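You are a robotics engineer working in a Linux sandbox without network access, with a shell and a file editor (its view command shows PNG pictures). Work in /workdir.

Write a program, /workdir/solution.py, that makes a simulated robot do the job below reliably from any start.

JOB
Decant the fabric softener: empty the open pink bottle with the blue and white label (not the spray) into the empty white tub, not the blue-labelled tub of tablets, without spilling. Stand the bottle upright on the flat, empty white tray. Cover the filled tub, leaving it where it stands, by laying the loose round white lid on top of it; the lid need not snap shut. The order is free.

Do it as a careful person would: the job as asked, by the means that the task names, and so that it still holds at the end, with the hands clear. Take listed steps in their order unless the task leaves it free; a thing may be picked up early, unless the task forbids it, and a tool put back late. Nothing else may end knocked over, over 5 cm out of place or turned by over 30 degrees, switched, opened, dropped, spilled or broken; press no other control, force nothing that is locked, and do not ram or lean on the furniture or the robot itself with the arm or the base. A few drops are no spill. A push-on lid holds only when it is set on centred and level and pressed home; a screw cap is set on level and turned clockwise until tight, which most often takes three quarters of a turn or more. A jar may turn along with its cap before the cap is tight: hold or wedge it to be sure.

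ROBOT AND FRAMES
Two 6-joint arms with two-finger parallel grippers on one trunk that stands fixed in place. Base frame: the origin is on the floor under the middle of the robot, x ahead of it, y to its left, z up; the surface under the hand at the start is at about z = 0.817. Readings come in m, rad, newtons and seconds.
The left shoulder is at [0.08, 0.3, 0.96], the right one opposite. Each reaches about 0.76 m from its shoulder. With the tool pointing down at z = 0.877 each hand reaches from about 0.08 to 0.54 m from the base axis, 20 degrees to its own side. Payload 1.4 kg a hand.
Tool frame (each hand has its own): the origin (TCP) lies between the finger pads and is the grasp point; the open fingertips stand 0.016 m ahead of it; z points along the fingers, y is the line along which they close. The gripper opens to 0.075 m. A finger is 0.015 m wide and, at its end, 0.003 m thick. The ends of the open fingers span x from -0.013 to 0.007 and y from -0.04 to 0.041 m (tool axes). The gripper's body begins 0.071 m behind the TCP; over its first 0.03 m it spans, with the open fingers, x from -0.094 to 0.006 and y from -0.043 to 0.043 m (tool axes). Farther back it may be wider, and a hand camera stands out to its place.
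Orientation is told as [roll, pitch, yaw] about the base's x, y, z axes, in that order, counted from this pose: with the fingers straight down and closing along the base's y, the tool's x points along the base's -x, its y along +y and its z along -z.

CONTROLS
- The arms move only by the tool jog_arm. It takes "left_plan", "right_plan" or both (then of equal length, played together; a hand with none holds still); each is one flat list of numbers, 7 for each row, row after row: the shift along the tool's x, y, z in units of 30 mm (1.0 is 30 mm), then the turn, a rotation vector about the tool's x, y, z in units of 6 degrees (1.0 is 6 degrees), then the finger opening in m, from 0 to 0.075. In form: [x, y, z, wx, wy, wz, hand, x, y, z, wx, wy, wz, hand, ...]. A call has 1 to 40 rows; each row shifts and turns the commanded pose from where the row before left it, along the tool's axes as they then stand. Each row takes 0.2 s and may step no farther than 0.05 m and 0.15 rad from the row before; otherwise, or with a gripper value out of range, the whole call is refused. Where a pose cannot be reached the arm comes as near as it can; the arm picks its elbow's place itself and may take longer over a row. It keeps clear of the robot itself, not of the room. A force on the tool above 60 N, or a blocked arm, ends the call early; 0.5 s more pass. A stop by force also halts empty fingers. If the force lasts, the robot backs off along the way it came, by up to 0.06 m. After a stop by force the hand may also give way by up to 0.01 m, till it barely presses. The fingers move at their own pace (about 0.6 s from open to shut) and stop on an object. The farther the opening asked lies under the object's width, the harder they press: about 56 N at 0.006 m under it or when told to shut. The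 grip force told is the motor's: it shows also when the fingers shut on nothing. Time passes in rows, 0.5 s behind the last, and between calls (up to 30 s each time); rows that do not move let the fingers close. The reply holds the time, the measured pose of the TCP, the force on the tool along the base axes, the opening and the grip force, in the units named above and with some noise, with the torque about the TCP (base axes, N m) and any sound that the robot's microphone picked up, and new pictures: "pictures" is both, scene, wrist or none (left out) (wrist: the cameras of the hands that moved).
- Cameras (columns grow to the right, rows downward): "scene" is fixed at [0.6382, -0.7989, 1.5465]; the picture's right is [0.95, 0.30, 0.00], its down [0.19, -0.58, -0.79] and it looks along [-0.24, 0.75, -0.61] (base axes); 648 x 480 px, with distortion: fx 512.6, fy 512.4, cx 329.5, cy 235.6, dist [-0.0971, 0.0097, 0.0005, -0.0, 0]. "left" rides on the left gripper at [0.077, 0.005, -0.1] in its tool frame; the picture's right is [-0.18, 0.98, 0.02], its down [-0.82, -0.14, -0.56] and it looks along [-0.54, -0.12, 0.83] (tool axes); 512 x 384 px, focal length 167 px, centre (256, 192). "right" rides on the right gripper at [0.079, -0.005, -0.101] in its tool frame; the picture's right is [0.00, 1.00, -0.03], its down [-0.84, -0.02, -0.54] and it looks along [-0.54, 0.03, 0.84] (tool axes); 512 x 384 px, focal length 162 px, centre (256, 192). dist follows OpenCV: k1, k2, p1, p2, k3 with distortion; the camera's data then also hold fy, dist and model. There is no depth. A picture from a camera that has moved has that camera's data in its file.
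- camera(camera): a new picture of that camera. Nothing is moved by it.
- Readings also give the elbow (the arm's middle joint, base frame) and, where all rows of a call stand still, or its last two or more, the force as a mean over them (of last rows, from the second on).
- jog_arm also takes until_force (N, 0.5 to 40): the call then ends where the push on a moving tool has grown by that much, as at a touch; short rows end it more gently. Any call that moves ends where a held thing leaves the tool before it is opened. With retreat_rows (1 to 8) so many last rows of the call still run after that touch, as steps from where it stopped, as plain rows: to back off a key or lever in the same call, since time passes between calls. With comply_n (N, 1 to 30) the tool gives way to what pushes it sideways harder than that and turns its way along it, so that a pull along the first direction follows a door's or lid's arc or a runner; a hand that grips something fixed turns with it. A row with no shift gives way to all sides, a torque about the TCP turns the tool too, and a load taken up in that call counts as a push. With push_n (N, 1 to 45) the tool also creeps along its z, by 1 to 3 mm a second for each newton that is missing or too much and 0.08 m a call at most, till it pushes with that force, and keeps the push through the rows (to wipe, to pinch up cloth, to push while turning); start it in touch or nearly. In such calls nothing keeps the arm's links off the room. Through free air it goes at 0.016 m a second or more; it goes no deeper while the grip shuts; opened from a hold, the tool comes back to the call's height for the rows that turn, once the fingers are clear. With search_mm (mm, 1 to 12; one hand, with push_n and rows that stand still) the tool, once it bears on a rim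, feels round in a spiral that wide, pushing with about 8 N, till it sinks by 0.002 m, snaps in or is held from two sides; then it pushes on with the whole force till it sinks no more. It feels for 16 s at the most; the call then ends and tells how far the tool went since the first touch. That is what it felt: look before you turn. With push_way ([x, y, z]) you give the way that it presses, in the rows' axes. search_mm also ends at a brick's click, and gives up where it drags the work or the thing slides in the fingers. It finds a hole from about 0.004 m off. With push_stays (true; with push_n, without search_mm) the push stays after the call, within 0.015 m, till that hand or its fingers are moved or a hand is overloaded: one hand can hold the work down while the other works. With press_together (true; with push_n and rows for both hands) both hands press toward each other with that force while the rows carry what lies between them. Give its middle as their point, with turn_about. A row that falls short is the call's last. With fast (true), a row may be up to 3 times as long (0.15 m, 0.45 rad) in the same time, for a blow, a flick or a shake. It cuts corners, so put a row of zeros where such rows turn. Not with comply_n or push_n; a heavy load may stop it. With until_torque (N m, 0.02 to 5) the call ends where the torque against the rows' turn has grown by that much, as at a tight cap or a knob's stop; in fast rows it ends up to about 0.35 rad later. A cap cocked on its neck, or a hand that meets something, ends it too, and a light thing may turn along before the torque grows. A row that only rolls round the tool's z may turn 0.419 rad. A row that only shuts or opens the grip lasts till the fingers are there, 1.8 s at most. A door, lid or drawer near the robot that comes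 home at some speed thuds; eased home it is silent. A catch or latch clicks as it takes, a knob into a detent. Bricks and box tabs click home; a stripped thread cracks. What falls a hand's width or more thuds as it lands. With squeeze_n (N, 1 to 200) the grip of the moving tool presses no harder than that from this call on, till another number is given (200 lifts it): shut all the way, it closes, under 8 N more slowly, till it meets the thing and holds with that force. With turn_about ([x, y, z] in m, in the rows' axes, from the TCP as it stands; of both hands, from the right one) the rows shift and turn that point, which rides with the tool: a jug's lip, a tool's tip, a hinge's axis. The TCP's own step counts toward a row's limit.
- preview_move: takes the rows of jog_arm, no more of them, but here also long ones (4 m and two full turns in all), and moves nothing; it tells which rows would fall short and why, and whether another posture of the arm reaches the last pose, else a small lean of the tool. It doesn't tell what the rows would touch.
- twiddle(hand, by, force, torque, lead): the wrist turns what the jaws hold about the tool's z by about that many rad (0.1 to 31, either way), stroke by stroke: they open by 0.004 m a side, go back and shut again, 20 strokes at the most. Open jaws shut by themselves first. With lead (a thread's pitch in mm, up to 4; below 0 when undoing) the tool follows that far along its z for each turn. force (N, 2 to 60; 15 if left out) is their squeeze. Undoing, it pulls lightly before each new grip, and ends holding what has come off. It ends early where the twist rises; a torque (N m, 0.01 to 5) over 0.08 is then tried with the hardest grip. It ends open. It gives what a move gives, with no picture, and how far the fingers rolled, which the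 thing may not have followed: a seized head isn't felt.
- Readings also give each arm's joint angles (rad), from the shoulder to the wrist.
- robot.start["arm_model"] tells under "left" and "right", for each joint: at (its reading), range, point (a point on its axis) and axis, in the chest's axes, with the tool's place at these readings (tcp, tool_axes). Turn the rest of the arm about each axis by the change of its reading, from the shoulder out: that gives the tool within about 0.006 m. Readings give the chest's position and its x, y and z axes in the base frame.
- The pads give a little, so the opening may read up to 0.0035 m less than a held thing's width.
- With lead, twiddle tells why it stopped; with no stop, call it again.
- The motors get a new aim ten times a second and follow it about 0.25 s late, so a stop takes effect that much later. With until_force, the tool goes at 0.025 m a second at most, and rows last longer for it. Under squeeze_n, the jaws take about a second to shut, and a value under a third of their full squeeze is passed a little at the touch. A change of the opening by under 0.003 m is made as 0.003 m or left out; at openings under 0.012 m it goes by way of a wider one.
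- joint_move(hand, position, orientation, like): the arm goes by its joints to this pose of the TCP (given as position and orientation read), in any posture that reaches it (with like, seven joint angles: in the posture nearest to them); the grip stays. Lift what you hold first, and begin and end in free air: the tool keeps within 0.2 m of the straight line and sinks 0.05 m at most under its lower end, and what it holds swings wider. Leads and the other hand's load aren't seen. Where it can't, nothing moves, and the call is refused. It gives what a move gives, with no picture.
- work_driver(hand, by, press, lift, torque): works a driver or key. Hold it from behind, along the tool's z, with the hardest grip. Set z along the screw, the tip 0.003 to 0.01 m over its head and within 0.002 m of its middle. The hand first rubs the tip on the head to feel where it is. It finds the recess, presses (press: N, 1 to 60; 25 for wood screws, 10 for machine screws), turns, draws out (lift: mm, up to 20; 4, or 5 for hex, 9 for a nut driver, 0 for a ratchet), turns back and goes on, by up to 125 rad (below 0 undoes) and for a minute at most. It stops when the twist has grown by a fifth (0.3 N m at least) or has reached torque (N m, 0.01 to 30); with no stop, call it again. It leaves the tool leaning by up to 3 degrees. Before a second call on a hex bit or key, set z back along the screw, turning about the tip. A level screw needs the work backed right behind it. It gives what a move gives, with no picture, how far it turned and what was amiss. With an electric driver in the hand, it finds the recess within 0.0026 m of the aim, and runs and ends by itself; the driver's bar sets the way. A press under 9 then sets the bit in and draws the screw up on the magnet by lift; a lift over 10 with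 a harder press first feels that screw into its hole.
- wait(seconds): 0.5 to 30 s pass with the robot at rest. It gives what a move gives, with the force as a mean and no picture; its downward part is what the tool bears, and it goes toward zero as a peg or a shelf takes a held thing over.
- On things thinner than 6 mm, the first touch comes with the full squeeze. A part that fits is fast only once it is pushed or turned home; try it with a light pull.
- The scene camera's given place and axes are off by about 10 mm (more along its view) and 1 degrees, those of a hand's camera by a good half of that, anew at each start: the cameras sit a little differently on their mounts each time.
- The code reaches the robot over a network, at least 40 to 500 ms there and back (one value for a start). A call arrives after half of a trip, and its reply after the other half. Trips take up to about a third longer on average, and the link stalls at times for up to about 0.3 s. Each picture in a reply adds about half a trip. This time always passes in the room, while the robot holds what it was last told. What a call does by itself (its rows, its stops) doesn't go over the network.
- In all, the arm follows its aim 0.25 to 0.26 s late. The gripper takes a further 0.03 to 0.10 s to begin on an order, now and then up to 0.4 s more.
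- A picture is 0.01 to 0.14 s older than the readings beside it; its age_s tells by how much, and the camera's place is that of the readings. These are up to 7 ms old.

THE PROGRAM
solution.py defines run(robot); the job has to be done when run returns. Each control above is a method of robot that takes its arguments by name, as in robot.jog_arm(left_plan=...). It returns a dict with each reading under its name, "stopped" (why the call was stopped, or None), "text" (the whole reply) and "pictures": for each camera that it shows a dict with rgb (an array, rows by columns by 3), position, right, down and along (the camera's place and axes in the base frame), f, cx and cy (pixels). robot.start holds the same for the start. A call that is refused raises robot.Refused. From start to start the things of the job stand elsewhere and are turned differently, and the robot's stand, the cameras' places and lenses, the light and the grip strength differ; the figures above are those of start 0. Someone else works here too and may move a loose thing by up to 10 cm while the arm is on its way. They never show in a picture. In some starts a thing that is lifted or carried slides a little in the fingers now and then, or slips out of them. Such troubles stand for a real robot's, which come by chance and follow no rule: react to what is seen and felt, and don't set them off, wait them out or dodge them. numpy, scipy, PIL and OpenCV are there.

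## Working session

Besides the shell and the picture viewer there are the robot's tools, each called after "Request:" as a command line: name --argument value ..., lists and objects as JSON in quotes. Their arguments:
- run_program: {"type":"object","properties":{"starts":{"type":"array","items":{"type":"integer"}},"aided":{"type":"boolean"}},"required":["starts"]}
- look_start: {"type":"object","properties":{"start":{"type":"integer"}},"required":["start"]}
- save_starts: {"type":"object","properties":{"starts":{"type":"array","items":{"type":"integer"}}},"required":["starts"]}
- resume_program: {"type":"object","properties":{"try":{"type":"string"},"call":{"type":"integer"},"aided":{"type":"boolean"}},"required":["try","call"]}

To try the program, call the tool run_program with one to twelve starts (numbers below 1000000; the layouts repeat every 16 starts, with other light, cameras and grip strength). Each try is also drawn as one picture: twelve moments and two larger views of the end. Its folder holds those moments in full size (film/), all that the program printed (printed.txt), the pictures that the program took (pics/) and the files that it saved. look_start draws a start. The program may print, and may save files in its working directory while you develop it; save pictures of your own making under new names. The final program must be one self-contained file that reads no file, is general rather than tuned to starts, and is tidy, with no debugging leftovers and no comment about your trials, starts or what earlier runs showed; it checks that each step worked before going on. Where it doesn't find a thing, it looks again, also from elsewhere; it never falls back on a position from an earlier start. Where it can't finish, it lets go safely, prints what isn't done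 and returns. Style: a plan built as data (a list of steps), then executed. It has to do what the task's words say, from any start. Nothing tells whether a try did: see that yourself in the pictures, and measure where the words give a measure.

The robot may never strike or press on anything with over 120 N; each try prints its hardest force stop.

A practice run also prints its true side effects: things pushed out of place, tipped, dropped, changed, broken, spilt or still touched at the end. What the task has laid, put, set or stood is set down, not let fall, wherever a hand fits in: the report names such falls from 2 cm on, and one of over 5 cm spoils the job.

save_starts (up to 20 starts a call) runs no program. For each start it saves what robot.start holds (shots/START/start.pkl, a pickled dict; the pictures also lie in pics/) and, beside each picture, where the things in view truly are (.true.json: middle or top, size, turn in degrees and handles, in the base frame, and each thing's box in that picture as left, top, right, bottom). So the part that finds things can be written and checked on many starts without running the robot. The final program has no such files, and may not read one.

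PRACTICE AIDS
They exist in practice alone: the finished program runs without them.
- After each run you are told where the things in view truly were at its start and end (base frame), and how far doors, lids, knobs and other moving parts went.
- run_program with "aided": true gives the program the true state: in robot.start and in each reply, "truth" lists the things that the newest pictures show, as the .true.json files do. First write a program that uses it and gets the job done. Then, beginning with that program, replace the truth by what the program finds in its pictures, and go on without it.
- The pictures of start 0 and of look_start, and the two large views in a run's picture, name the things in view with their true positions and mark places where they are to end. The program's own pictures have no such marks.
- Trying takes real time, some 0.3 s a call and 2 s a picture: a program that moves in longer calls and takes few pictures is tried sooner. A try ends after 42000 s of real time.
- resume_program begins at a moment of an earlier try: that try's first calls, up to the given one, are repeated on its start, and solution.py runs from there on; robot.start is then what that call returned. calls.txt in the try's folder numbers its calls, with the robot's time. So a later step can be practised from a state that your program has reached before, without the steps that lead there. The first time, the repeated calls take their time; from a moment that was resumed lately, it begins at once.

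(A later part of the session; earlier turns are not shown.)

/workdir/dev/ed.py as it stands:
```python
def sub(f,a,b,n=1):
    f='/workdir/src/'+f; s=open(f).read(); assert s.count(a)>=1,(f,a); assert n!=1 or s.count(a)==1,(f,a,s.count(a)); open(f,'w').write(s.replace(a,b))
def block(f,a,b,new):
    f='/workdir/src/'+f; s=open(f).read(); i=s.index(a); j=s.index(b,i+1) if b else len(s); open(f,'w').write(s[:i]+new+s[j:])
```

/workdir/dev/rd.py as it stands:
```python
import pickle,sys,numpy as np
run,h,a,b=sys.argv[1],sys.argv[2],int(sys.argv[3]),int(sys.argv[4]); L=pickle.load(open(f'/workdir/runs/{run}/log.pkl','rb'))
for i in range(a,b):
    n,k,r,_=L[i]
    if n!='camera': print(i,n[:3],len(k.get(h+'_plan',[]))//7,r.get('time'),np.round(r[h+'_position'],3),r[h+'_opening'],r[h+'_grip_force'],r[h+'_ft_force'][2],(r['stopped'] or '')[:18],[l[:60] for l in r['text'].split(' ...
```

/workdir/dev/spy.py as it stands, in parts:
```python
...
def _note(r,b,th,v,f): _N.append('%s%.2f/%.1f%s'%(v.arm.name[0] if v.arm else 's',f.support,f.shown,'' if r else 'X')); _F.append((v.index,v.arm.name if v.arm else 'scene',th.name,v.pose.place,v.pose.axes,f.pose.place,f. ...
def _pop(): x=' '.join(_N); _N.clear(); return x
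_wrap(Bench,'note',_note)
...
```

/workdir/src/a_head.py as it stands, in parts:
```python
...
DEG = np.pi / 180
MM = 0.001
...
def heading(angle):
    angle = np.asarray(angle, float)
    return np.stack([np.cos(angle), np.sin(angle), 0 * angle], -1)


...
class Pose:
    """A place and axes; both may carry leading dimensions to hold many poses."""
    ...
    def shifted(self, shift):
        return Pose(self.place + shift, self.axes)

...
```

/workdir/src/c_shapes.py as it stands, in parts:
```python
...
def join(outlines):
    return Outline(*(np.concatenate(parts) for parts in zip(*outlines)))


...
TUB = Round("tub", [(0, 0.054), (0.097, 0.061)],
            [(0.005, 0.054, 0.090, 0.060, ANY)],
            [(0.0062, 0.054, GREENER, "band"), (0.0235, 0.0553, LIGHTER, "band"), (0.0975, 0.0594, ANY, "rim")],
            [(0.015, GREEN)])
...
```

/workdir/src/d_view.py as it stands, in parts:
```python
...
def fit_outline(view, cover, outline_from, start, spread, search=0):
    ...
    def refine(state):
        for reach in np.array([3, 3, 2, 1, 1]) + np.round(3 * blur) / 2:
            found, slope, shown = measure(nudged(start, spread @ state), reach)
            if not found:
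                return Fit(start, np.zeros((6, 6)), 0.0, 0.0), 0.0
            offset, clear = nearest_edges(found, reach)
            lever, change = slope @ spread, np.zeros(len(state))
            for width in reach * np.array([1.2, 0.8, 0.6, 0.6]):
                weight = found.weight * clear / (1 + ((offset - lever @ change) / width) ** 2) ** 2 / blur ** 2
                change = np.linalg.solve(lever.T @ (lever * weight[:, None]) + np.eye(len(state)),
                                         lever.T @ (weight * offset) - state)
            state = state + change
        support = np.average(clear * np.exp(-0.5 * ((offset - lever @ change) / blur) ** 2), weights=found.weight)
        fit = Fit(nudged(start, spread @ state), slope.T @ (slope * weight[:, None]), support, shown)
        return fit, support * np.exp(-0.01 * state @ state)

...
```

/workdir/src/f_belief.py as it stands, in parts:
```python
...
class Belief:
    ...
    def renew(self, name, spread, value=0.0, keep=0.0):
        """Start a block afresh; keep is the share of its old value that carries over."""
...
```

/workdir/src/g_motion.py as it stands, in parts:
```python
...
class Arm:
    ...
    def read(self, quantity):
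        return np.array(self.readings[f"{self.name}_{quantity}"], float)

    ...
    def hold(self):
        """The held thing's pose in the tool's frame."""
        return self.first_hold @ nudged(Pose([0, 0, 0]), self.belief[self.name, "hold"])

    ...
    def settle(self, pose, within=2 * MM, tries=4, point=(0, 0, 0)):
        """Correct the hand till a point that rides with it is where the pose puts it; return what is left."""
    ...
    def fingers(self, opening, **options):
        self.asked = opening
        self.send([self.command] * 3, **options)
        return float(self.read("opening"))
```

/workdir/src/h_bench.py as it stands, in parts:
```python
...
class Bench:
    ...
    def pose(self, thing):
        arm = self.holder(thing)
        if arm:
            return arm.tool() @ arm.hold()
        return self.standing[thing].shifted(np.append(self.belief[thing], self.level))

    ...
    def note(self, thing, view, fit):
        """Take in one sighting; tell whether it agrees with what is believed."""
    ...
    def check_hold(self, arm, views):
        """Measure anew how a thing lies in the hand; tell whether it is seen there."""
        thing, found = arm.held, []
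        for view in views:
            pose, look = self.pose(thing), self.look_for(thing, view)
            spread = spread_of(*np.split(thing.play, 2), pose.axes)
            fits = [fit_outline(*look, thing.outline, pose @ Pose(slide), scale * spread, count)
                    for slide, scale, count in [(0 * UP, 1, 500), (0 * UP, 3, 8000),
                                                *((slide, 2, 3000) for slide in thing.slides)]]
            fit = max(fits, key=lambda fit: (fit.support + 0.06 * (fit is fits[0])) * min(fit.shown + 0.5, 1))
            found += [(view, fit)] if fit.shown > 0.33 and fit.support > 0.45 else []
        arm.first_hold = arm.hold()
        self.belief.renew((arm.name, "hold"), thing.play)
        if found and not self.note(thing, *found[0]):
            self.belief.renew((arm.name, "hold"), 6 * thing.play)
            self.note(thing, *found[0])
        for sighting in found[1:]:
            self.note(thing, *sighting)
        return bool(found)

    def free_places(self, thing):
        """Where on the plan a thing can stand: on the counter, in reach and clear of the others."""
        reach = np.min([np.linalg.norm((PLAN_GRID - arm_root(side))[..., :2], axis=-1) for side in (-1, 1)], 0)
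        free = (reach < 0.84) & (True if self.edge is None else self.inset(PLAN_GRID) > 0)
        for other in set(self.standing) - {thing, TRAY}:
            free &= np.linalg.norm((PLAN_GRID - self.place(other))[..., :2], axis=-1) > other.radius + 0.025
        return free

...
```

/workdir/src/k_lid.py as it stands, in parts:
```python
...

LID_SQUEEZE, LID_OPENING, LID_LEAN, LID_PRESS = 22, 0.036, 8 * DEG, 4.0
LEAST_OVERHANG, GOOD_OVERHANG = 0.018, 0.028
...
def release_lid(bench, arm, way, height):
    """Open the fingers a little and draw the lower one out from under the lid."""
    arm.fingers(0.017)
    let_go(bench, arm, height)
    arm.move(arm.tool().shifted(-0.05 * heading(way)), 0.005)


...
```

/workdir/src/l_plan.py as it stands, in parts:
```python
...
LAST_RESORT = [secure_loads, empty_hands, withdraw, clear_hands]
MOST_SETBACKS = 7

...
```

Request:
run_program --starts '[112,113,114,115,116,117,118,119,120,121,122,123]' --aided true

```text
start 112: the program ran to its end; ended at 212 s after 181 calls; force stops 0; side effects: none; picture: runs/015_start112/film.png
truly, at the start (base frame, m): pink softener bottle middle [0.628, 0.057, 0.911], turned 9.0 degrees; soap paste tub middle [0.509, -0.071, 0.866], turned 144.0 degrees; enamel soap tray middle [0.615, 0.24, 0.825], turned 156.0 degrees; lid middle [0.465, -0.332, 0.822], turned 175.0 degrees; scrub brush middle [0.701, -0.168, 0.836], turned -150.0 degrees; jaw of peg tray one middle [0.774, 0.192, 0.826], turned to -0.0 degrees (shut 0.0, open 17.0); red clothes peg middle [0.783, 0.188, 0.826], turned -98.0 degrees; jaw of peg tray two middle [0.766, 0.101, 0.826], turned to -0.0 degrees (shut 0.0, open 17.0); jaw of peg tray three middle [0.804, 0.189, 0.826], turned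 to -0.0 degrees (shut 0.0, open 17.0); beige clothes peg middle [0.776, 0.099, 0.826], turned -93.0 degrees; green clothes peg middle [0.813, 0.186, 0.826], turned -95.0 degrees; tablet drawer middle [0.698, 0.516, 0.646], slid to 0.0 (shut 0.0, open 0.368); wad of soap ends middle [0.762, -0.559, 0.839], turned -95.0 degrees
truly, at the end (base frame, m): pink softener bottle middle [0.617, 0.238, 0.915], turned 23.0 degrees; soap paste tub middle [0.509, -0.071, 0.866], turned 144.0 degrees; enamel soap tray middle [0.615, 0.24, 0.825], turned 156.0 degrees; lid middle [0.515, -0.07, 0.918], turned -158.0 degrees
truly, parts that move: jaw of peg tray one turns from 0 (shut) to 17 (open) degrees: -0 at the start, -0 to -0 on the way, -0 at the end; jaw of peg tray two turns from 0 (shut) to 17 (open) degrees: -0 at the start, -0 to -0 on the way, -0 at the end; jaw of peg tray three turns from 0 (shut) to 17 (open) degrees: -0 at the start, -0 to -0 on the way, -0 at the end; tablet drawer slides from 0 (shut) to 368 (open) mm: 0 at the start, 0 to 0 on the way, 0 at the end; jaw of peg tray four turns from 0 (shut) to 17 (open) degrees: -0 at the start, -0 to -0 on the way, -0 at the end; jaw of peg tray six turns from 0 (shut) to 17 (open) degrees: -0 at the start, -0 to -0 on the way, -0 at the end; jaw of peg tray five turns from 0 (shut) to 17 (open) degrees: -0 at the start, -0 to -0 on the way, -0 at the end; jaw of peg tray seven turns from 0 (shut) to 17 (open) degrees: -0 at the start, -0 to -0 on the way, -0 at the end
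Done.

start 113: the simulator could not run this start; take another

start 114: the simulator could not run this start; take another

start 115: the simulator could not run this start; take another

start 116: the program ran to its end; ended at 278 s after 181 calls; force stops 0; side effects: none; picture: runs/015_start116/film.png
truly, at the start (base frame, m): pink softener bottle middle [0.662, 0.149, 0.917], turned 107.0 degrees; soap paste tub middle [0.533, -0.047, 0.872], turned -165.0 degrees; enamel soap tray middle [0.538, 0.395, 0.831], turned -57.0 degrees; lid middle [0.525, -0.258, 0.828], turned -175.0 degrees; jaw of peg tray one middle [0.74, 0.31, 0.832], turned to -0.0 degrees (shut 0.0, open 17.0); red clothes peg middle [0.75, 0.309, 0.832], turned -87.0 degrees; jaw of peg tray two middle [0.748, 0.22, 0.832], turned to -0.0 degrees (shut 0.0, open 17.0); beige clothes peg middle [0.757, 0.22, 0.832], turned -82.0 degrees; jaw of peg tray three middle [0.771, 0.313, 0.832], turned to -0.0 degrees (shut 0.0, open 17.0); green clothes peg middle [0.78, 0.312, 0.832], turned -84.0 degrees; jaw of peg tray four middle [0.779, 0.223, 0.832], turned to -0.0 degrees (shut 0.0, open 17.0); yellow clothes peg middle [0.788, 0.222, 0.832], turned -86.0 degrees; peg tray middle [0.794, 0.268, 0.84], turned -85.0 degrees; jaw of peg tray five middle [0.801, 0.315, 0.832], turned to -0.0 degrees (shut 0.0, open 17.0); red clothes peg middle [0.81, 0.315, 0.832], turned -81.0 degrees; jaw of peg tray six middle [0.808, 0.226, 0.832], turned to -0.0 degrees (shut 0.0, open 17.0)
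truly, at the end (base frame, m): pink softener bottle middle [0.54, 0.395, 0.921], turned 132.0 degrees; soap paste tub middle [0.533, -0.047, 0.872], turned -166.0 degrees; enamel soap tray middle [0.538, 0.395, 0.831], turned -57.0 degrees; lid middle [0.538, -0.047, 0.923], turned -161.0 degrees
truly, parts that move: jaw of peg tray one turns from 0 (shut) to 17 (open) degrees: -0 at the start, -0 to -0 on the way, -0 at the end; jaw of peg tray two turns from 0 (shut) to 17 (open) degrees: -0 at the start, -0 to -0 on the way, -0 at the end; jaw of peg tray three turns from 0 (shut) to 17 (open) degrees: -0 at the start, -0 to -0 on the way, -0 at the end; jaw of peg tray four turns from 0 (shut) to 17 (open) degrees: -0 at the start, -0 to -0 on the way, -0 at the end; jaw of peg tray five turns from 0 (shut) to 17 (open) degrees: -0 at the start, -0 to -0 on the way, -0 at the end; jaw of peg tray six turns from 0 (shut) to 17 (open) degrees: -0 at the start, -0 to -0 on the way, -0 at the end; jaw of peg tray eight turns from 0 (shut) to 17 (open) degrees: -0 at the start, -0 to -0 on the way, -0 at the end; jaw of peg tray seven turns from 0 (shut) to 17 (open) degrees: -0 at the start, -0 to -0 on the way, -0 at the end
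Done.

start 117: the program ran to its end; ended at 257 s after 198 calls; force stops 0; side effects: none; picture: runs/015_start117/film.png
truly, at the start (base frame, m): pink softener bottle middle [0.57, 0.011, 0.915], turned -156.0 degrees; soap paste tub middle [0.595, -0.219, 0.87], turned 153.0 degrees; enamel soap tray middle [0.607, 0.207, 0.829], turned -20.0 degrees; lid middle [0.464, -0.379, 0.826], turned 176.0 degrees; scrub brush middle [0.744, -0.251, 0.84], turned -63.0 degrees; jaw of peg tray one middle [0.766, 0.149, 0.831], turned to -0.0 degrees (shut 0.0, open 17.0); tablet drawer middle [0.686, 0.472, 0.651], slid to 0.0 (shut 0.0, open 0.368); red clothes peg middle [0.775, 0.146, 0.831], turned -97.0 degrees; jaw of peg tray three middle [0.796, 0.147, 0.831], turned to -0.0 degrees (shut 0.0, open 17.0); green clothes peg middle [0.805, 0.144, 0.831], turned -94.0 degrees; jaw of peg tray two middle [0.759, 0.059, 0.831], turned to -0.0 degrees (shut 0.0, open 17.0); blue soap bar middle [0.781, -0.082, 0.836], turned -101.0 degrees; beige clothes peg middle [0.769, 0.056, 0.831], turned -92.0 degrees
truly, at the end (base frame, m): pink softener bottle middle [0.608, 0.202, 0.919], turned -136.0 degrees; soap paste tub middle [0.595, -0.219, 0.87], turned 153.0 degrees; enamel soap tray middle [0.607, 0.207, 0.829], turned -20.0 degrees; lid middle [0.595, -0.219, 0.919], turned -166.0 degrees
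truly, parts that move: jaw of peg tray one turns from 0 (shut) to 17 (open) degrees: -0 at the start, -0 to -0 on the way, -0 at the end; tablet drawer slides from 0 (shut) to 368 (open) mm: 0 at the start, 0 to 0 on the way, 0 at the end; jaw of peg tray three turns from 0 (shut) to 17 (open) degrees: -0 at the start, -0 to -0 on the way, -0 at the end; jaw of peg tray two turns from 0 (shut) to 17 (open) degrees: -0 at the start, -0 to -0 on the way, -0 at the end; jaw of peg tray four turns from 0 (shut) to 17 (open) degrees: -0 at the start, -0 to -0 on the way, -0 at the end; jaw of peg tray five turns from 0 (shut) to 17 (open) degrees: -0 at the start, -0 to -0 on the way, -0 at the end; jaw of peg tray six turns from 0 (shut) to 17 (open) degrees: -0 at the start, -0 to -0 on the way, -0 at the end; dial scale pan slides from -2 (shut) to 26 (open) mm: 0 at the start, 0 to 0 on the way, 0 at the end
Done.

start 118: the program ran to its end; ended at 229 s after 182 calls; force stops 0; side effects: none; picture: runs/015_start118/film.png
truly, at the start (base frame, m): pink softener bottle middle [0.656, 0.155, 0.908], turned -89.0 degrees; soap paste tub middle [0.573, -0.022, 0.862], turned 163.0 degrees; enamel soap tray middle [0.552, 0.406, 0.822], turned -172.0 degrees; lid middle [0.515, -0.263, 0.818], turned -175.0 degrees; jaw of peg tray one middle [0.735, 0.304, 0.823], turned to -0.0 degrees (shut 0.0, open 17.0); red clothes peg middle [0.744, 0.303, 0.823], turned -89.0 degrees; jaw of peg tray two middle [0.742, 0.214, 0.823], turned to -0.0 degrees (shut 0.0, open 17.0); beige clothes peg middle [0.751, 0.213, 0.823], turned -84.0 degrees; jaw of peg tray three middle [0.764, 0.307, 0.823], turned to -0.0 degrees (shut 0.0, open 17.0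); green clothes peg middle [0.774, 0.305, 0.823], turned -86.0 degrees; jaw of peg tray four middle [0.772, 0.217, 0.823], turned to -0.0 degrees (shut 0.0, open 17.0); peg tray middle [0.787, 0.261, 0.831], turned -85.0 degrees; yellow clothes peg middle [0.781, 0.215, 0.823], turned -88.0 degrees; jaw of peg tray five middle [0.794, 0.309, 0.823], turned to -0.0 degrees (shut 0.0, open 17.0); red clothes peg middle [0.804, 0.308, 0.823], turned -83.0 degrees; jaw of peg tray six middle [0.802, 0.219, 0.823], turned to -0.0 degrees (shut 0.0, open 17.0)
truly, at the end (base frame, m): pink softener bottle middle [0.549, 0.403, 0.912], turned -64.0 degrees; soap paste tub middle [0.572, -0.022, 0.862], turned 163.0 degrees; enamel soap tray middle [0.552, 0.406, 0.822], turned -172.0 degrees; lid middle [0.572, -0.022, 0.911], turned -161.0 degrees
truly, parts that move: jaw of peg tray one turns from 0 (shut) to 17 (open) degrees: -0 at the start, -0 to -0 on the way, -0 at the end; jaw of peg tray two turns from 0 (shut) to 17 (open) degrees: -0 at the start, -0 to -0 on the way, -0 at the end; jaw of peg tray three turns from 0 (shut) to 17 (open) degrees: -0 at the start, -0 to -0 on the way, -0 at the end; jaw of peg tray four turns from 0 (shut) to 17 (open) degrees: -0 at the start, -0 to -0 on the way, -0 at the end; jaw of peg tray five turns from 0 (shut) to 17 (open) degrees: -0 at the start, -0 to -0 on the way, -0 at the end; jaw of peg tray six turns from 0 (shut) to 17 (open) degrees: -0 at the start, -0 to -0 on the way, -0 at the end; jaw of peg tray eight turns from 0 (shut) to 17 (open) degrees: -0 at the start, -0 to -0 on the way, -0 at the end; jaw of peg tray seven turns from 0 (shut) to 17 (open) degrees: -0 at the start, -0 to -0 on the way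, -0 at the end
Done.

start 119: the program ran to its end; ended at 234 s after 174 calls; force stops 0; side effects: none; picture: runs/015_start119/film.png
truly, at the start (base frame, m): pink softener bottle middle [0.509, 0.081, 0.908], turned -67.0 degrees; soap paste tub middle [0.573, -0.097, 0.862], turned 92.0 degrees; enamel soap tray middle [0.54, 0.242, 0.822], turned -161.0 degrees; lid middle [0.523, -0.269, 0.819], turned -176.0 degrees; jaw of peg tray one middle [0.753, 0.293, 0.823], turned to -0.0 degrees (shut 0.0, open 17.0); red clothes peg middle [0.763, 0.291, 0.823], turned -90.0 degrees; jaw of peg tray two middle [0.759, 0.203, 0.823], turned to -0.0 degrees (shut 0.0, open 17.0); beige clothes peg middle [0.768, 0.202, 0.823], turned -85.0 degrees; jaw of peg tray three middle [0.783, 0.295, 0.823], turned to -0.0 degrees (shut 0.0, open 17.0); green clothes peg middle [0.792, 0.294, 0.823], turned -87.0 degrees; jaw of peg tray four middle [0.789, 0.205, 0.823], turned to -0.0 degrees (shut 0.0, open 17.0); peg tray middle [0.805, 0.249, 0.831], turned -86.0 degrees; yellow clothes peg middle [0.798, 0.203, 0.823], turned -89.0 degrees; blue soap bar middle [0.736, 0.065, 0.829], turned -93.0 degrees; jaw of peg tray five middle [0.813, 0.297, 0.823], turned to -0.0 degrees (shut 0.0, open 17.0); red clothes peg middle [0.822, 0.296, 0.823], turned -84.0 degrees
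truly, at the end (base frame, m): pink softener bottle middle [0.542, 0.24, 0.912], turned -49.0 degrees; soap paste tub middle [0.573, -0.096, 0.862], turned 92.0 degrees; enamel soap tray middle [0.54, 0.242, 0.822], turned -161.0 degrees; lid middle [0.578, -0.094, 0.914], turned -163.0 degrees
truly, parts that move: jaw of peg tray one turns from 0 (shut) to 17 (open) degrees: -0 at the start, -0 to -0 on the way, -0 at the end; jaw of peg tray two turns from 0 (shut) to 17 (open) degrees: -0 at the start, -0 to -0 on the way, -0 at the end; jaw of peg tray three turns from 0 (shut) to 17 (open) degrees: -0 at the start, -0 to -0 on the way, -0 at the end; jaw of peg tray four turns from 0 (shut) to 17 (open) degrees: -0 at the start, -0 to -0 on the way, -0 at the end; jaw of peg tray five turns from 0 (shut) to 17 (open) degrees: -0 at the start, -0 to -0 on the way, -0 at the end; jaw of peg tray six turns from 0 (shut) to 17 (open) degrees: -0 at the start, -0 to -0 on the way, -0 at the end; jaw of peg tray eight turns from 0 (shut) to 17 (open) degrees: -0 at the start, -0 to -0 on the way, -0 at the end; right counter door turns from 0 (shut) to 105 (open) degrees: 0 at the start, 0 to 0 on the way, 0 at the end
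Done.

start 120: the simulator could not run this start; take another

start 121: the simulator could not run this start; take another

start 122: the simulator could not run this start; take another

start 123: the simulator could not run this start; take another
```

```bash
cd /workdir && df -h /workdir | tail -1; du -sh runs; ls -d runs/015*; ls runs/015_start113 2>/dev/null; sed -n '/^def laying_poses/,/^def lid_on_tub/p' runs/012_start101/solution.py; for s in 112 116 117 118 119; do echo == $s; sed -n '/>> lay_lid/,/<< lid_on_tub/p' runs/015_start$s/trace.txt | grep -v pink | tail -8 | grep -v '>>\|<<' | cut -c1-200; done
```

```text
/dev/vda        252G  5.4G   76G   7% /
3.5G	runs
runs/015_start112
runs/015_start113
runs/015_start114
runs/015_start115
runs/015_start116
runs/015_start117
runs/015_start118
runs/015_start119
runs/015_start120
runs/015_start121
runs/015_start122
runs/015_start123
pics
printed.txt
solution.py
trace.txt
def laying_poses(arm, middle, ways):
    """Tool poses that hold the lid there, leaning down away from the fingers toward each of these headings."""
    spin = ways - bearing(-arm.hold().inverse().place)
    axes = turn(LID_LEAN * np.cross(UP, heading(ways))) @ turn(np.multiply.outer(spin, UP))
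    return Pose(middle + 0.004 * heading(ways), axes) @ arm.hold().inverse()


def release_lid(bench, arm, way, height):
    """Open the fingers a little and draw the lower one out from under the lid."""
    arm.fingers(0.017)
    let_go(bench, arm, height)
    arm.move(arm.tool().shifted(-0.05 * heading(way)), 0.005)


def lay_lid(bench):
    """Lay the lid on the tub, far side first, while the other hand's camera watches."""
    arm = bench.holder(LID)
    if not arm:
        return

    def tools(ways):
        return laying_poses(arm, bench.place(TUB) + (TUB.height * bench.size(TUB) + 0.003) * UP, ways)

    watcher = bench.other(arm)
    confirm(bench, TUB, [look_over(bench, watcher, bench.place(TUB), 0.17, 0.22), bench.look()], 0.03)
    ways = arm.azimuth(bench.place(TUB)) + np.arange(-90, 91, 5) * DEG
    poses = stack(tools(ways), tools(ways).shifted(0.04 * UP), tools(ways).shifted(-0.05 * heading(ways)))
    best = choose(bench, arm, poses, -arm.room(poses).min(1), skin(hand_parts(0.02)), [TUB], beside=watcher)
    if not best:
        raise Setback("the tub is out of reach of the hand that holds the lid")
    way = ways[best[0]]
    travel(bench, arm, tools(way).shifted(0.04 * UP))
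    for rise in (0.014, 0.0):
        views = [bench.look(watcher), bench.look(), bench.look(arm)]
        see_grip(bench, arm, views)
        confirm(bench, TUB, views, 0.015)
        pose = tools(way).shifted(rise * UP)
        arm.move(pose, 0.008)
        arm.settle(pose, 1.5 * MM, 5, arm.hold().place)
    release_lid(bench, arm, way, TUB.height - 0.003)
    rest(bench, arm)


def lid_on_tub(bench):
== 112
167 191.8 settle right 0.7 w 0.7 room 0.39
170 191.8 hold True l0.89/0.9 s0.73/1.0 r0.88/0.4 [ 0.518 -0.068  0.935] tilt 8.5 err [ 4.  2. -1.] ttilt 9 tcp in thing [-61.   6.   4.] [-0.01  1.    0.01] op 0.0086
170 191.8 locate tub True r0.71/0.8 l0.81/0.8 s0.69/0.5 [ 0.512 -0.07   0.865] tilt 0.0 err [ 3.  1. -1.] ttilt 0
172 195.9 settle right 0.7 w 0.3 room 0.35
173 197.3 fingers right 0.0167 [ 0.461 -0.091  0.933] az 62 pitch 5 0.1
178 205.3 locate lid True s0.71/1.0 l0.58/1.0 r0.64/1.0 [ 0.517 -0.07   0.915] tilt 0.0 err [ 2.  0. -3.] ttilt 5
== 116
166 250.5 settle right 1.4 w 2.2 room 0.49
169 250.5 hold True l0.88/0.9 s0.78/0.8 r0.85/0.6 [ 0.538 -0.042  0.942] tilt 8.6 err [ 3. -2. -1.] ttilt 9 tcp in thing [-57.  -5.   5.] [0.   1.   0.02] op 0.0085
169 250.5 locate tub True r0.67/0.8 l0.79/0.7 s0.83/0.6 [ 0.535 -0.047  0.871] tilt 0.0 err [ 2.  0. -1.] ttilt 0
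172 258.0 settle right 0.5 w -1.0 room 0.46
173 259.4 fingers right 0.0173 [ 0.487 -0.063  0.94 ] az 57 pitch 4 0.1
178 267.9 locate lid True l0.61/1.0 s0.53/0.8 r0.55/1.0 [ 0.539 -0.045  0.921] tilt 0.0 err [ 1.  2. -2.] ttilt 5
== 117
185 235.5 settle right 0.8 w 1.9 room 0.41
188 235.5 hold True l0.87/0.9 s0.83/0.8 r0.90/0.5 [ 0.603 -0.216  0.94 ] tilt 8.0 err [3. 2. 1.] ttilt 8 tcp in thing [-58.   1.   4.] [-0.01  1.    0.06] op 0.0078
188 235.5 locate tub True r0.76/0.7 l0.80/0.8 s0.79/0.5 [ 0.599 -0.218  0.87 ] tilt 0.0 err [ 4.  1. -0.] ttilt 0
189 238.9 settle right 0.9 w 0.6 room 0.34
190 240.1 fingers right 0.0166 [ 0.547 -0.231  0.936] az 42 pitch 3 0.0
195 248.3 locate lid True s0.58/1.0 l0.73/1.0 r0.68/0.5 [ 0.6   -0.217  0.92 ] tilt 0.0 err [5. 2. 1.] ttilt 0
== 118
169 208.0 settle right 1.4 w 0.8 room 0.42
172 208.0 hold True l0.88/0.8 s0.76/0.6 r0.91/0.5 [ 0.58  -0.02   0.933] tilt 7.8 err [ 1. -1.  1.] ttilt 8 tcp in thing [-56.  -5.   5.] [-0.  1. -0.] op 0.0087
172 208.0 locate tub True r0.75/0.7 l0.77/0.7 s0.81/0.6 [ 0.575 -0.022  0.862] tilt 0.0 err [ 2. -0.  0.] ttilt 0
173 211.6 settle right 1.1 w 1.0 room 0.42
174 213.0 fingers right 0.0164 [ 0.526 -0.038  0.929] az 57 pitch 6 0.0
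179 221.1 locate lid True l0.72/1.0 s0.71/0.6 r0.69/1.0 [ 0.576 -0.022  0.912] tilt 0.0 err [4. 0. 1.] ttilt 0
== 119
156 205.6 settle right 1.3 w 2.2 room 0.42
159 205.6 hold True l0.90/0.8 s0.66/0.9 r0.90/0.5 [ 0.578 -0.098  0.932] tilt 8.7 err [ 0. -2.  0.] ttilt 9 tcp in thing [-57.  -1.   4.] [-0.01  1.    0.01] op 0.0086
159 205.6 locate tub True r0.71/0.8 l0.86/0.7 s0.72/0.6 [ 0.574 -0.097  0.862] tilt 0.0 err [ 1. -0.  0.] ttilt 0
165 215.3 settle right 1.0 w -3.2 room 0.41
166 216.8 fingers right 0.0163 [ 0.523 -0.107  0.93 ] az 54 pitch 5 0.1
171 225.0 locate lid True s0.59/1.0 l0.54/1.0 r0.57/1.0 [ 0.579 -0.095  0.913] tilt 0.0 err [ 1. -1. -1.] ttilt 5
```

```bash
cd /workdir && for s in 113 114 115 120 121 122 123; do echo == $s; cat runs/015_start$s/printed.txt | tail -3; tail -2 runs/015_start$s/trace.txt | cut -c1-160; ls runs/015_start$s/pics | wc -l; ls -l --time-style=full-iso runs/015_start$s/trace.txt | cut -c30-70; done; free -m; nproc
```

```text
== 113
Setback: the left arm stopped short (stopped in row 6 (left hand): the held thing left the tool; the commanded pose is now the measured one)
Setback: the left arm stopped short (stopped in row 6 (left hand): the held thing left the tool; the commanded pose is now the measured one)
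Setback: the left arm stopped short (stopped in row 4 (left hand): the held thing left the tool; the commanded pose is now the measured one)
236 280.9 locate tub True s0.81/0.8 r0.79/0.5 [ 0.634 -0.096  0.858] tilt 0.0 err [ 6.  1. -1.] ttilt 0
237 283.5 settle left 2.9 w 0.9 room 0.17
220
8 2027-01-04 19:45:12.800929506 +0000 run
== 114
122 161.8 settle left 3.5 w 0.4 room 0.16
124 174.4 >> bottle_emptied
122
 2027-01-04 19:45:15.744929647 +0000 runs
== 115
Done.
182 233.2 << hands_clear True
182 233.2 cpu 40
178
3 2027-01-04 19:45:03.428929058 +0000 run
== 120
162 187.0 << lid_lifted True
162 187.0 >> lay_lid
162
 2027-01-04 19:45:16.788929697 +0000 runs
== 121
130 155.1 settle left 3.0 w 1.3 room 0.79
136 161.3 hold True l0.65/0.8 [0.547 0.262 0.917] tilt 1.0 err [ 3.  1. -2.] ttilt 1 tcp in thing [ 4. -1. 89.] [-0.94  0.01 -0.35] op 0.0622
136
 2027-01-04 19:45:16.376929677 +0000 runs
== 122
127 203.8 settle right 3.0 w -0.4 room 0.30
128 203.8 hold True r0.54/0.8 [0.628 0.174 0.946] tilt 0.7 err [9. 2. 2.] ttilt 0 tcp in thing [-4. -2. 96.] [-0.97  0.   -0.24] op 0.0605
134
 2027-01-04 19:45:12.504929492 +0000 runs
== 123
134 135.4 locate tub True s0.83/0.8 r0.78/0.7 [ 0.596 -0.123  0.878] tilt 0.0 err [-0. -0.  1.] ttilt 0
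135 137.9 settle left 1.4 w -0.3 room 0.09
122
 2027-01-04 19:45:07.496929253 +0000 runs
               total        used        free      shared  buff/cache   available
Mem:            3984         361        3407          13         450        3623
Swap:              0           0           0
2
```

```bash
cd /workdir && grep -v "settle" runs/015_start113/trace.txt | cut -c1-170 | sed -n 96,112p; grep -n "squeeze" runs/00[2-9]_start0/solution.py | head; cat runs/015_start113/calls.txt 2>/dev/null | head -5; python3 dev/rd.py 012_start103 left 22 40;python3 dev/rd.py 014_start103 left 22 32; grep -h "SETBACK\|fingers left 0.06" runs/012_start103/trace.txt | cut -c1-120
```

```text
134 178.3 locate tray True s0.78/1.0 l0.97/1.0 r0.95/0.5 [0.652 0.298 0.818] tilt 0.0 err [ 4.  3. -0.] ttilt 0
134 178.3 >> take_bottle
137 188.0 locate bottle True l0.71/1.0 [0.528 0.155 0.904] tilt 0.0 err [6. 2. 0.] ttilt 0
139 190.3 locate bottle True l0.72/1.0 [0.528 0.155 0.904] tilt 0.0 err [6. 2. 0.] ttilt 0
142 193.7 locate bottle True l0.71/0.9 [0.528 0.155 0.904] tilt 0.0 err [6. 2. 0.] ttilt 0
143 196.0 fingers left 0.0635 [0.531 0.153 0.906] az -17 pitch 14 29.4
145 197.5 hold True l0.67/0.9 [0.523 0.157 0.907] tilt 3.5 err [8. 2. 2.] ttilt 3 tcp in thing [ 1. -0. 96.] [-0.97 -0.01 -0.24] op 0.0635
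147 199.7 hold True l0.69/0.9 [0.527 0.155 0.941] tilt 1.3 err [7. 1. 2.] ttilt 1 tcp in thing [ 1. -0. 96.] [-0.97 -0.01 -0.24] op 0.0635
149 201.8 hold True l0.65/0.9 [0.532 0.154 0.98 ] tilt 1.1 err [8. 2. 2.] ttilt 1 tcp in thing [ 1. -0. 96.] [-0.97 -0.   -0.24] op 0.0635
152 204.8 hold True l0.66/0.9 [0.53  0.155 0.974] tilt 0.5 err [8. 2. 2.] ttilt 1 tcp in thing [ 1. -1. 96.] [-0.97 -0.   -0.24] op 0.0635
152 204.8 >> ready_to_pour
152 204.8 << ready_to_pour True
152 204.8 >> pour
155 209.3 hold True l0.69/0.9 [0.635 0.029 0.984] tilt 0.5 err [7. 2. 2.] ttilt 1 tcp in thing [ 1. -0. 96.] [-0.97 -0.01 -0.24] op 0.0635
157 209.3 locate tub True s0.77/0.4 r0.77/0.5 [ 0.634 -0.096  0.858] tilt 0.0 err [ 6.  1. -1.] ttilt 0
160 214.6 hold True l0.69/0.9 [0.635 0.018 0.979] tilt 24.1 err [8. 2. 3.] ttilt 24 tcp in thing [ 1. -1. 96.] [-0.97 -0.   -0.24] op 0.0635
164 220.2 hold True l0.66/0.9 [0.634 0.001 0.977] tilt 43.9 err [7. 2. 4.] ttilt 44 tcp in thing [ 1. -1. 96.] [-0.97 -0.   -0.24] op 0.0635
runs/004_start0/solution.py:109:        g.grip('left',0.0,squeeze_n=30,rest=3,pictures='both'); print(g.T[NB])
runs/005_start0/solution.py:104:        g.grip(h,0.0,squeeze_n=20,rest=2,tag='shut',pictures='both')
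runs/008_start0/solution.py:1057:def grasp(bench, arm, thing, squeeze):
runs/008_start0/solution.py:1060:    arm.fingers(0.0, squeeze_n=squeeze)
runs/009_start0/solution.py:1057:def grasp(bench, arm, thing, squeeze):
runs/009_start0/solution.py:1060:    arm.fingers(0.0, squeeze_n=squeeze)
22 jog 7 31.1 [0.517 0.079 0.895] 0.075 0.1 1.1  
24 jog 3 33.1 [0.518 0.079 0.895] 0.0624 26.7 -0.2  
25 jog 4 34.5 [0.51  0.082 0.898] 0.0624 26.9 -4.1  
26 jog 6 36.3 [0.516 0.08  0.932] 0.0652 0.1 -3.0  
27 jog 5 37.9 [0.516 0.078 0.96 ] 0.0603 26.5 -5.0  
29 jog 11 40.8 [0.576 0.038 1.001] 0.0084 0.1 -0.6 stopped in row 5 ( 
30 wai 0 42.3 [0.576 0.037 1.001] 0.0007 0.1 -0.2  
32 jog 12 45.4 [0.448 0.2   1.071] 0.075 0.1 -3.7  
34 jog 0 48.1 [0.448 0.2   1.071] 0.075 0.1 -3.6  
36 jog 0 55.0 [0.448 0.199 1.071] 0.075 0.1 -3.7  
37 jog 10 57.7 [0.47  0.102 0.91 ] 0.075 0.1 2.4  
39 jog 6 60.1 [0.497 0.081 0.905] 0.075 0.1 0.4  
22 jog 7 30.4 [0.517 0.077 0.892] 0.075 0.0 0.2  
23 jog 2 31.3 [0.517 0.078 0.889] 0.075 0.1 1.5  
25 jog 3 33.4 [0.517 0.078 0.889] 0.0624 27.0 0.8  
26 jog 4 34.8 [0.509 0.082 0.892] 0.0624 26.5 -4.6  
28 jog 6 37.5 [0.517 0.077 0.934] 0.0615 27.7 -3.7  
30 wai 0 39.0 [0.517 0.077 0.934] 0.0615 28.0 -3.4  
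 24  33.1 fingers left 0.0624 [0.513 0.08  0.905] az -26 pitch 19 26.7
 29  40.8 SETBACK the left arm stopped short (stopped in row 5 (left hand): the held thing left the tool; the commanded 
 44  65.7 fingers left 0.0622 [0.535 0.064 0.905] az -26 pitch 19 26.9
 47  70.7 SETBACK the left arm stopped short (stopped in row 4 (left hand): the held thing left the tool; the commanded 
 54  83.6 SETBACK the left arm stopped short (stopped in row 8 (left hand): the held thing left the tool; the commanded 
 69 109.5 fingers left 0.0636 [0.599 0.025 0.902] az -27 pitch 19 27.0
```

```bash
cd /workdir/dev && python3 - <<'E'
from ed import *
block('h_bench.py','''        arm.first_hold = arm.hold()
''','    def free_places','''        arm.first_hold, outcomes = arm.hold(), []
        before = self.belief.state, self.belief.doubt
        for first, scale in product(range(len(found)), (1, 8)):
            self.belief.state, self.belief.doubt = map(np.copy, before)
            self.belief.renew((arm.name, "hold"), scale * thing.play)
            agreed = sum(fit.support for view, fit in found[first:] + found[:first] if self.note(thing, view, fit))
            outcomes.append((agreed - 0.01 * (scale + first), self.belief.state, self.belief.doubt))
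        _, self.belief.state, self.belief.doubt = max(outcomes, key=lambda outcome: outcome[0])
        return True

''')
sub('h_bench.py','''        arm.first_hold, outcomes = arm.hold(), []
''','''        if not found:
            return False
        arm.first_hold, outcomes = arm.hold(), []
''')
sub('h_bench.py','"""Measure anew how a thing lies in the hand; tell whether it is seen there."""','"""Measure anew how a thing lies in the hand, by the views that agree best; tell whether it is seen there."""')
sub('k_lid.py','return Pose(middle + 0.004 * heading(ways), axes)','return Pose(middle + LID_BEYOND * heading(ways), axes)')
sub('k_lid.py','LID_SQUEEZE, LID_OPENING, LID_LEAN, LID_PRESS = 22, 0.036, 8 * DEG, 4.0','LID_SQUEEZE, LID_PRESS, LID_OPENING = 22, 4.0, 0.036\nLID_LEAN, LID_BEYOND = 8 * DEG, 0.004')
sub('k_lid.py','arm.fingers(0.017)','arm.fingers(0.015)')
sub('k_lid.py','''    release_lid(bench, arm, way, TUB.height - 0.003)
''','''    arm.settle(pose.shifted(-1.4 * LID_BEYOND * heading(way)), 1.5 * MM, 3, arm.hold().place)
    release_lid(bench, arm, way, TUB.height - 0.003)
''')
sub('k_lid.py','"""Lay the lid on the tub, far side first, while the other hand\'s camera watches."""','"""Hook the lid over the tub\'s far rim and let it down, while the other hand\'s camera watches."""')
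sub('l_plan.py','MOST_SETBACKS = 7','MOST_SETBACKS = 9')
s=open('spy.py').read()
s=s.replace("def _pop(): x=' '.join(_N);","def _pop(): x=' '.join(dict.fromkeys(_N));")
open('spy.py','w').write(s)
E
cat t18.py; python3 t18.py; cd ..; dev/build.sh spy.py
```

```text
# check_hold on logged slipped holds (state rebuilt by hand from the log)
from lib import *
class R: pass
for run,h,g,idx in (('012_start103','left',24,[28]),('012_start103','left',44,[50]),('012_start109','right',24,[28,36,71]),('012_start111','left',24,[29,42,49,82]),('012_start111','left',156,[160,166]),('012_start103','left',69,[73,83,121])):
    L=load(run); r=R(); r.start=L[0][2]; b=Bench(r); arm=getattr(b,h); cams=[i for i in range(1,g) if L[i][0]=='camera']
    for a in b.arms: b.calibrate(a,[r.start['pictures'][a.name]]+[L[i][2]['pictures'][a.name] for i in cams if L[i][1]['camera']==a.name][:2])
    def V(i,span=3*DEG):
        n=L[i][1]['camera']; a=getattr(b,n) if n!='scene' else None; b.readings.update(next(L[j][2] for j in range(i,-1,-1) if L[j][0]!='camera')); v=b.view(L[i][2]['pictures'][n],a); return b.level_view(v,span) if a else v
    V(5,.17);V(10,.17); vs=[V(i) for i in (11,13,15)]
    for t in THINGS: b.locate(t,vs,0.01 if t is BOTTLE else .005)
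    for i in cams[-3:]: b.locate(BOTTLE,[V(i)])
    b.readings.update(L[g][2]); arm.first_hold=arm.tool().inverse()@b.pose(BOTTLE); b.belief.renew((h,'hold'),BOTTLE.play); arm.held=BOTTLE; del b.standing[BOTTLE]
    N=Bench.note; S=[]; b.note=lambda t,v,f:(S.append('%.2f/%.2f'%(f.support,f.shown)),N(b,t,v,f))[1]
    for i in idx: t0=time.time(); S.clear(); print(run,i,b.check_hold(arm,[V(i)]),S,arm.hold().inverse().place*1000,'foot %.0f tilt %.0f'%((b.place(BOTTLE)[2]-b.level)*1000,b.pose(BOTTLE).tilt()/DEG),holds_well(arm),'%.1fs'%(time.time()-t0))
012_start103 28 True ['0.61/0.88', '0.61/0.88'] [ -3.6    2.62 125.75] foot 29 tilt 1 False 0.4s
012_start103 50 True ['0.78/0.43', '0.78/0.43'] [-12.45   5.44 182.  ] foot 2 tilt 1 False 0.4s
012_start109 28 True ['0.64/0.83', '0.64/0.83'] [  6.66   5.86 111.7 ] foot 39 tilt 4 False 0.4s
012_start109 36 True ['0.67/0.84', '0.67/0.84'] [  7.11   6.1  112.21] foot 71 tilt 35 False 0.4s
012_start109 71 True ['0.56/0.84', '0.56/0.84'] [  6.89   5.94 112.27] foot 170 tilt 94 False 0.4s
012_start111 29 True ['0.51/0.65', '0.51/0.65'] [ 21.15  -7.87 147.66] foot -2 tilt 5 False 0.4s
012_start111 42 True ['0.85/0.53', '0.85/0.53'] [ 17.73  -5.83 165.27] foot 1 tilt 0 False 0.3s
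012_start111 49 True ['0.57/0.66', '0.57/0.66'] [ 17.75  -6.81 162.54] foot 16 tilt 30 False 0.4s
012_start111 82 False [] [ 17.73  -6.81 162.58] foot 154 tilt 80 False 0.3s
012_start111 160 True ['0.71/0.87', '0.71/0.87'] [  5.38   2.08 124.05] foot 28 tilt 1 False 0.4s
012_start111 166 True ['0.72/0.85', '0.72/0.85'] [  5.12   2.02 124.15] foot 0 tilt 1 False 0.4s
012_start103 73 True ['0.62/0.85', '0.62/0.85'] [ 0.3  -0.18 88.44] foot 72 tilt 1 True 0.5s
012_start103 83 True ['0.59/0.85', '0.59/0.85'] [ 1.58 -0.73 88.54] foot 96 tilt 44 True 0.4s
012_start103 121 True ['0.57/0.80', '0.57/0.80'] [-2.14  1.63 90.03] foot 171 tilt 93 True 0.5s
```

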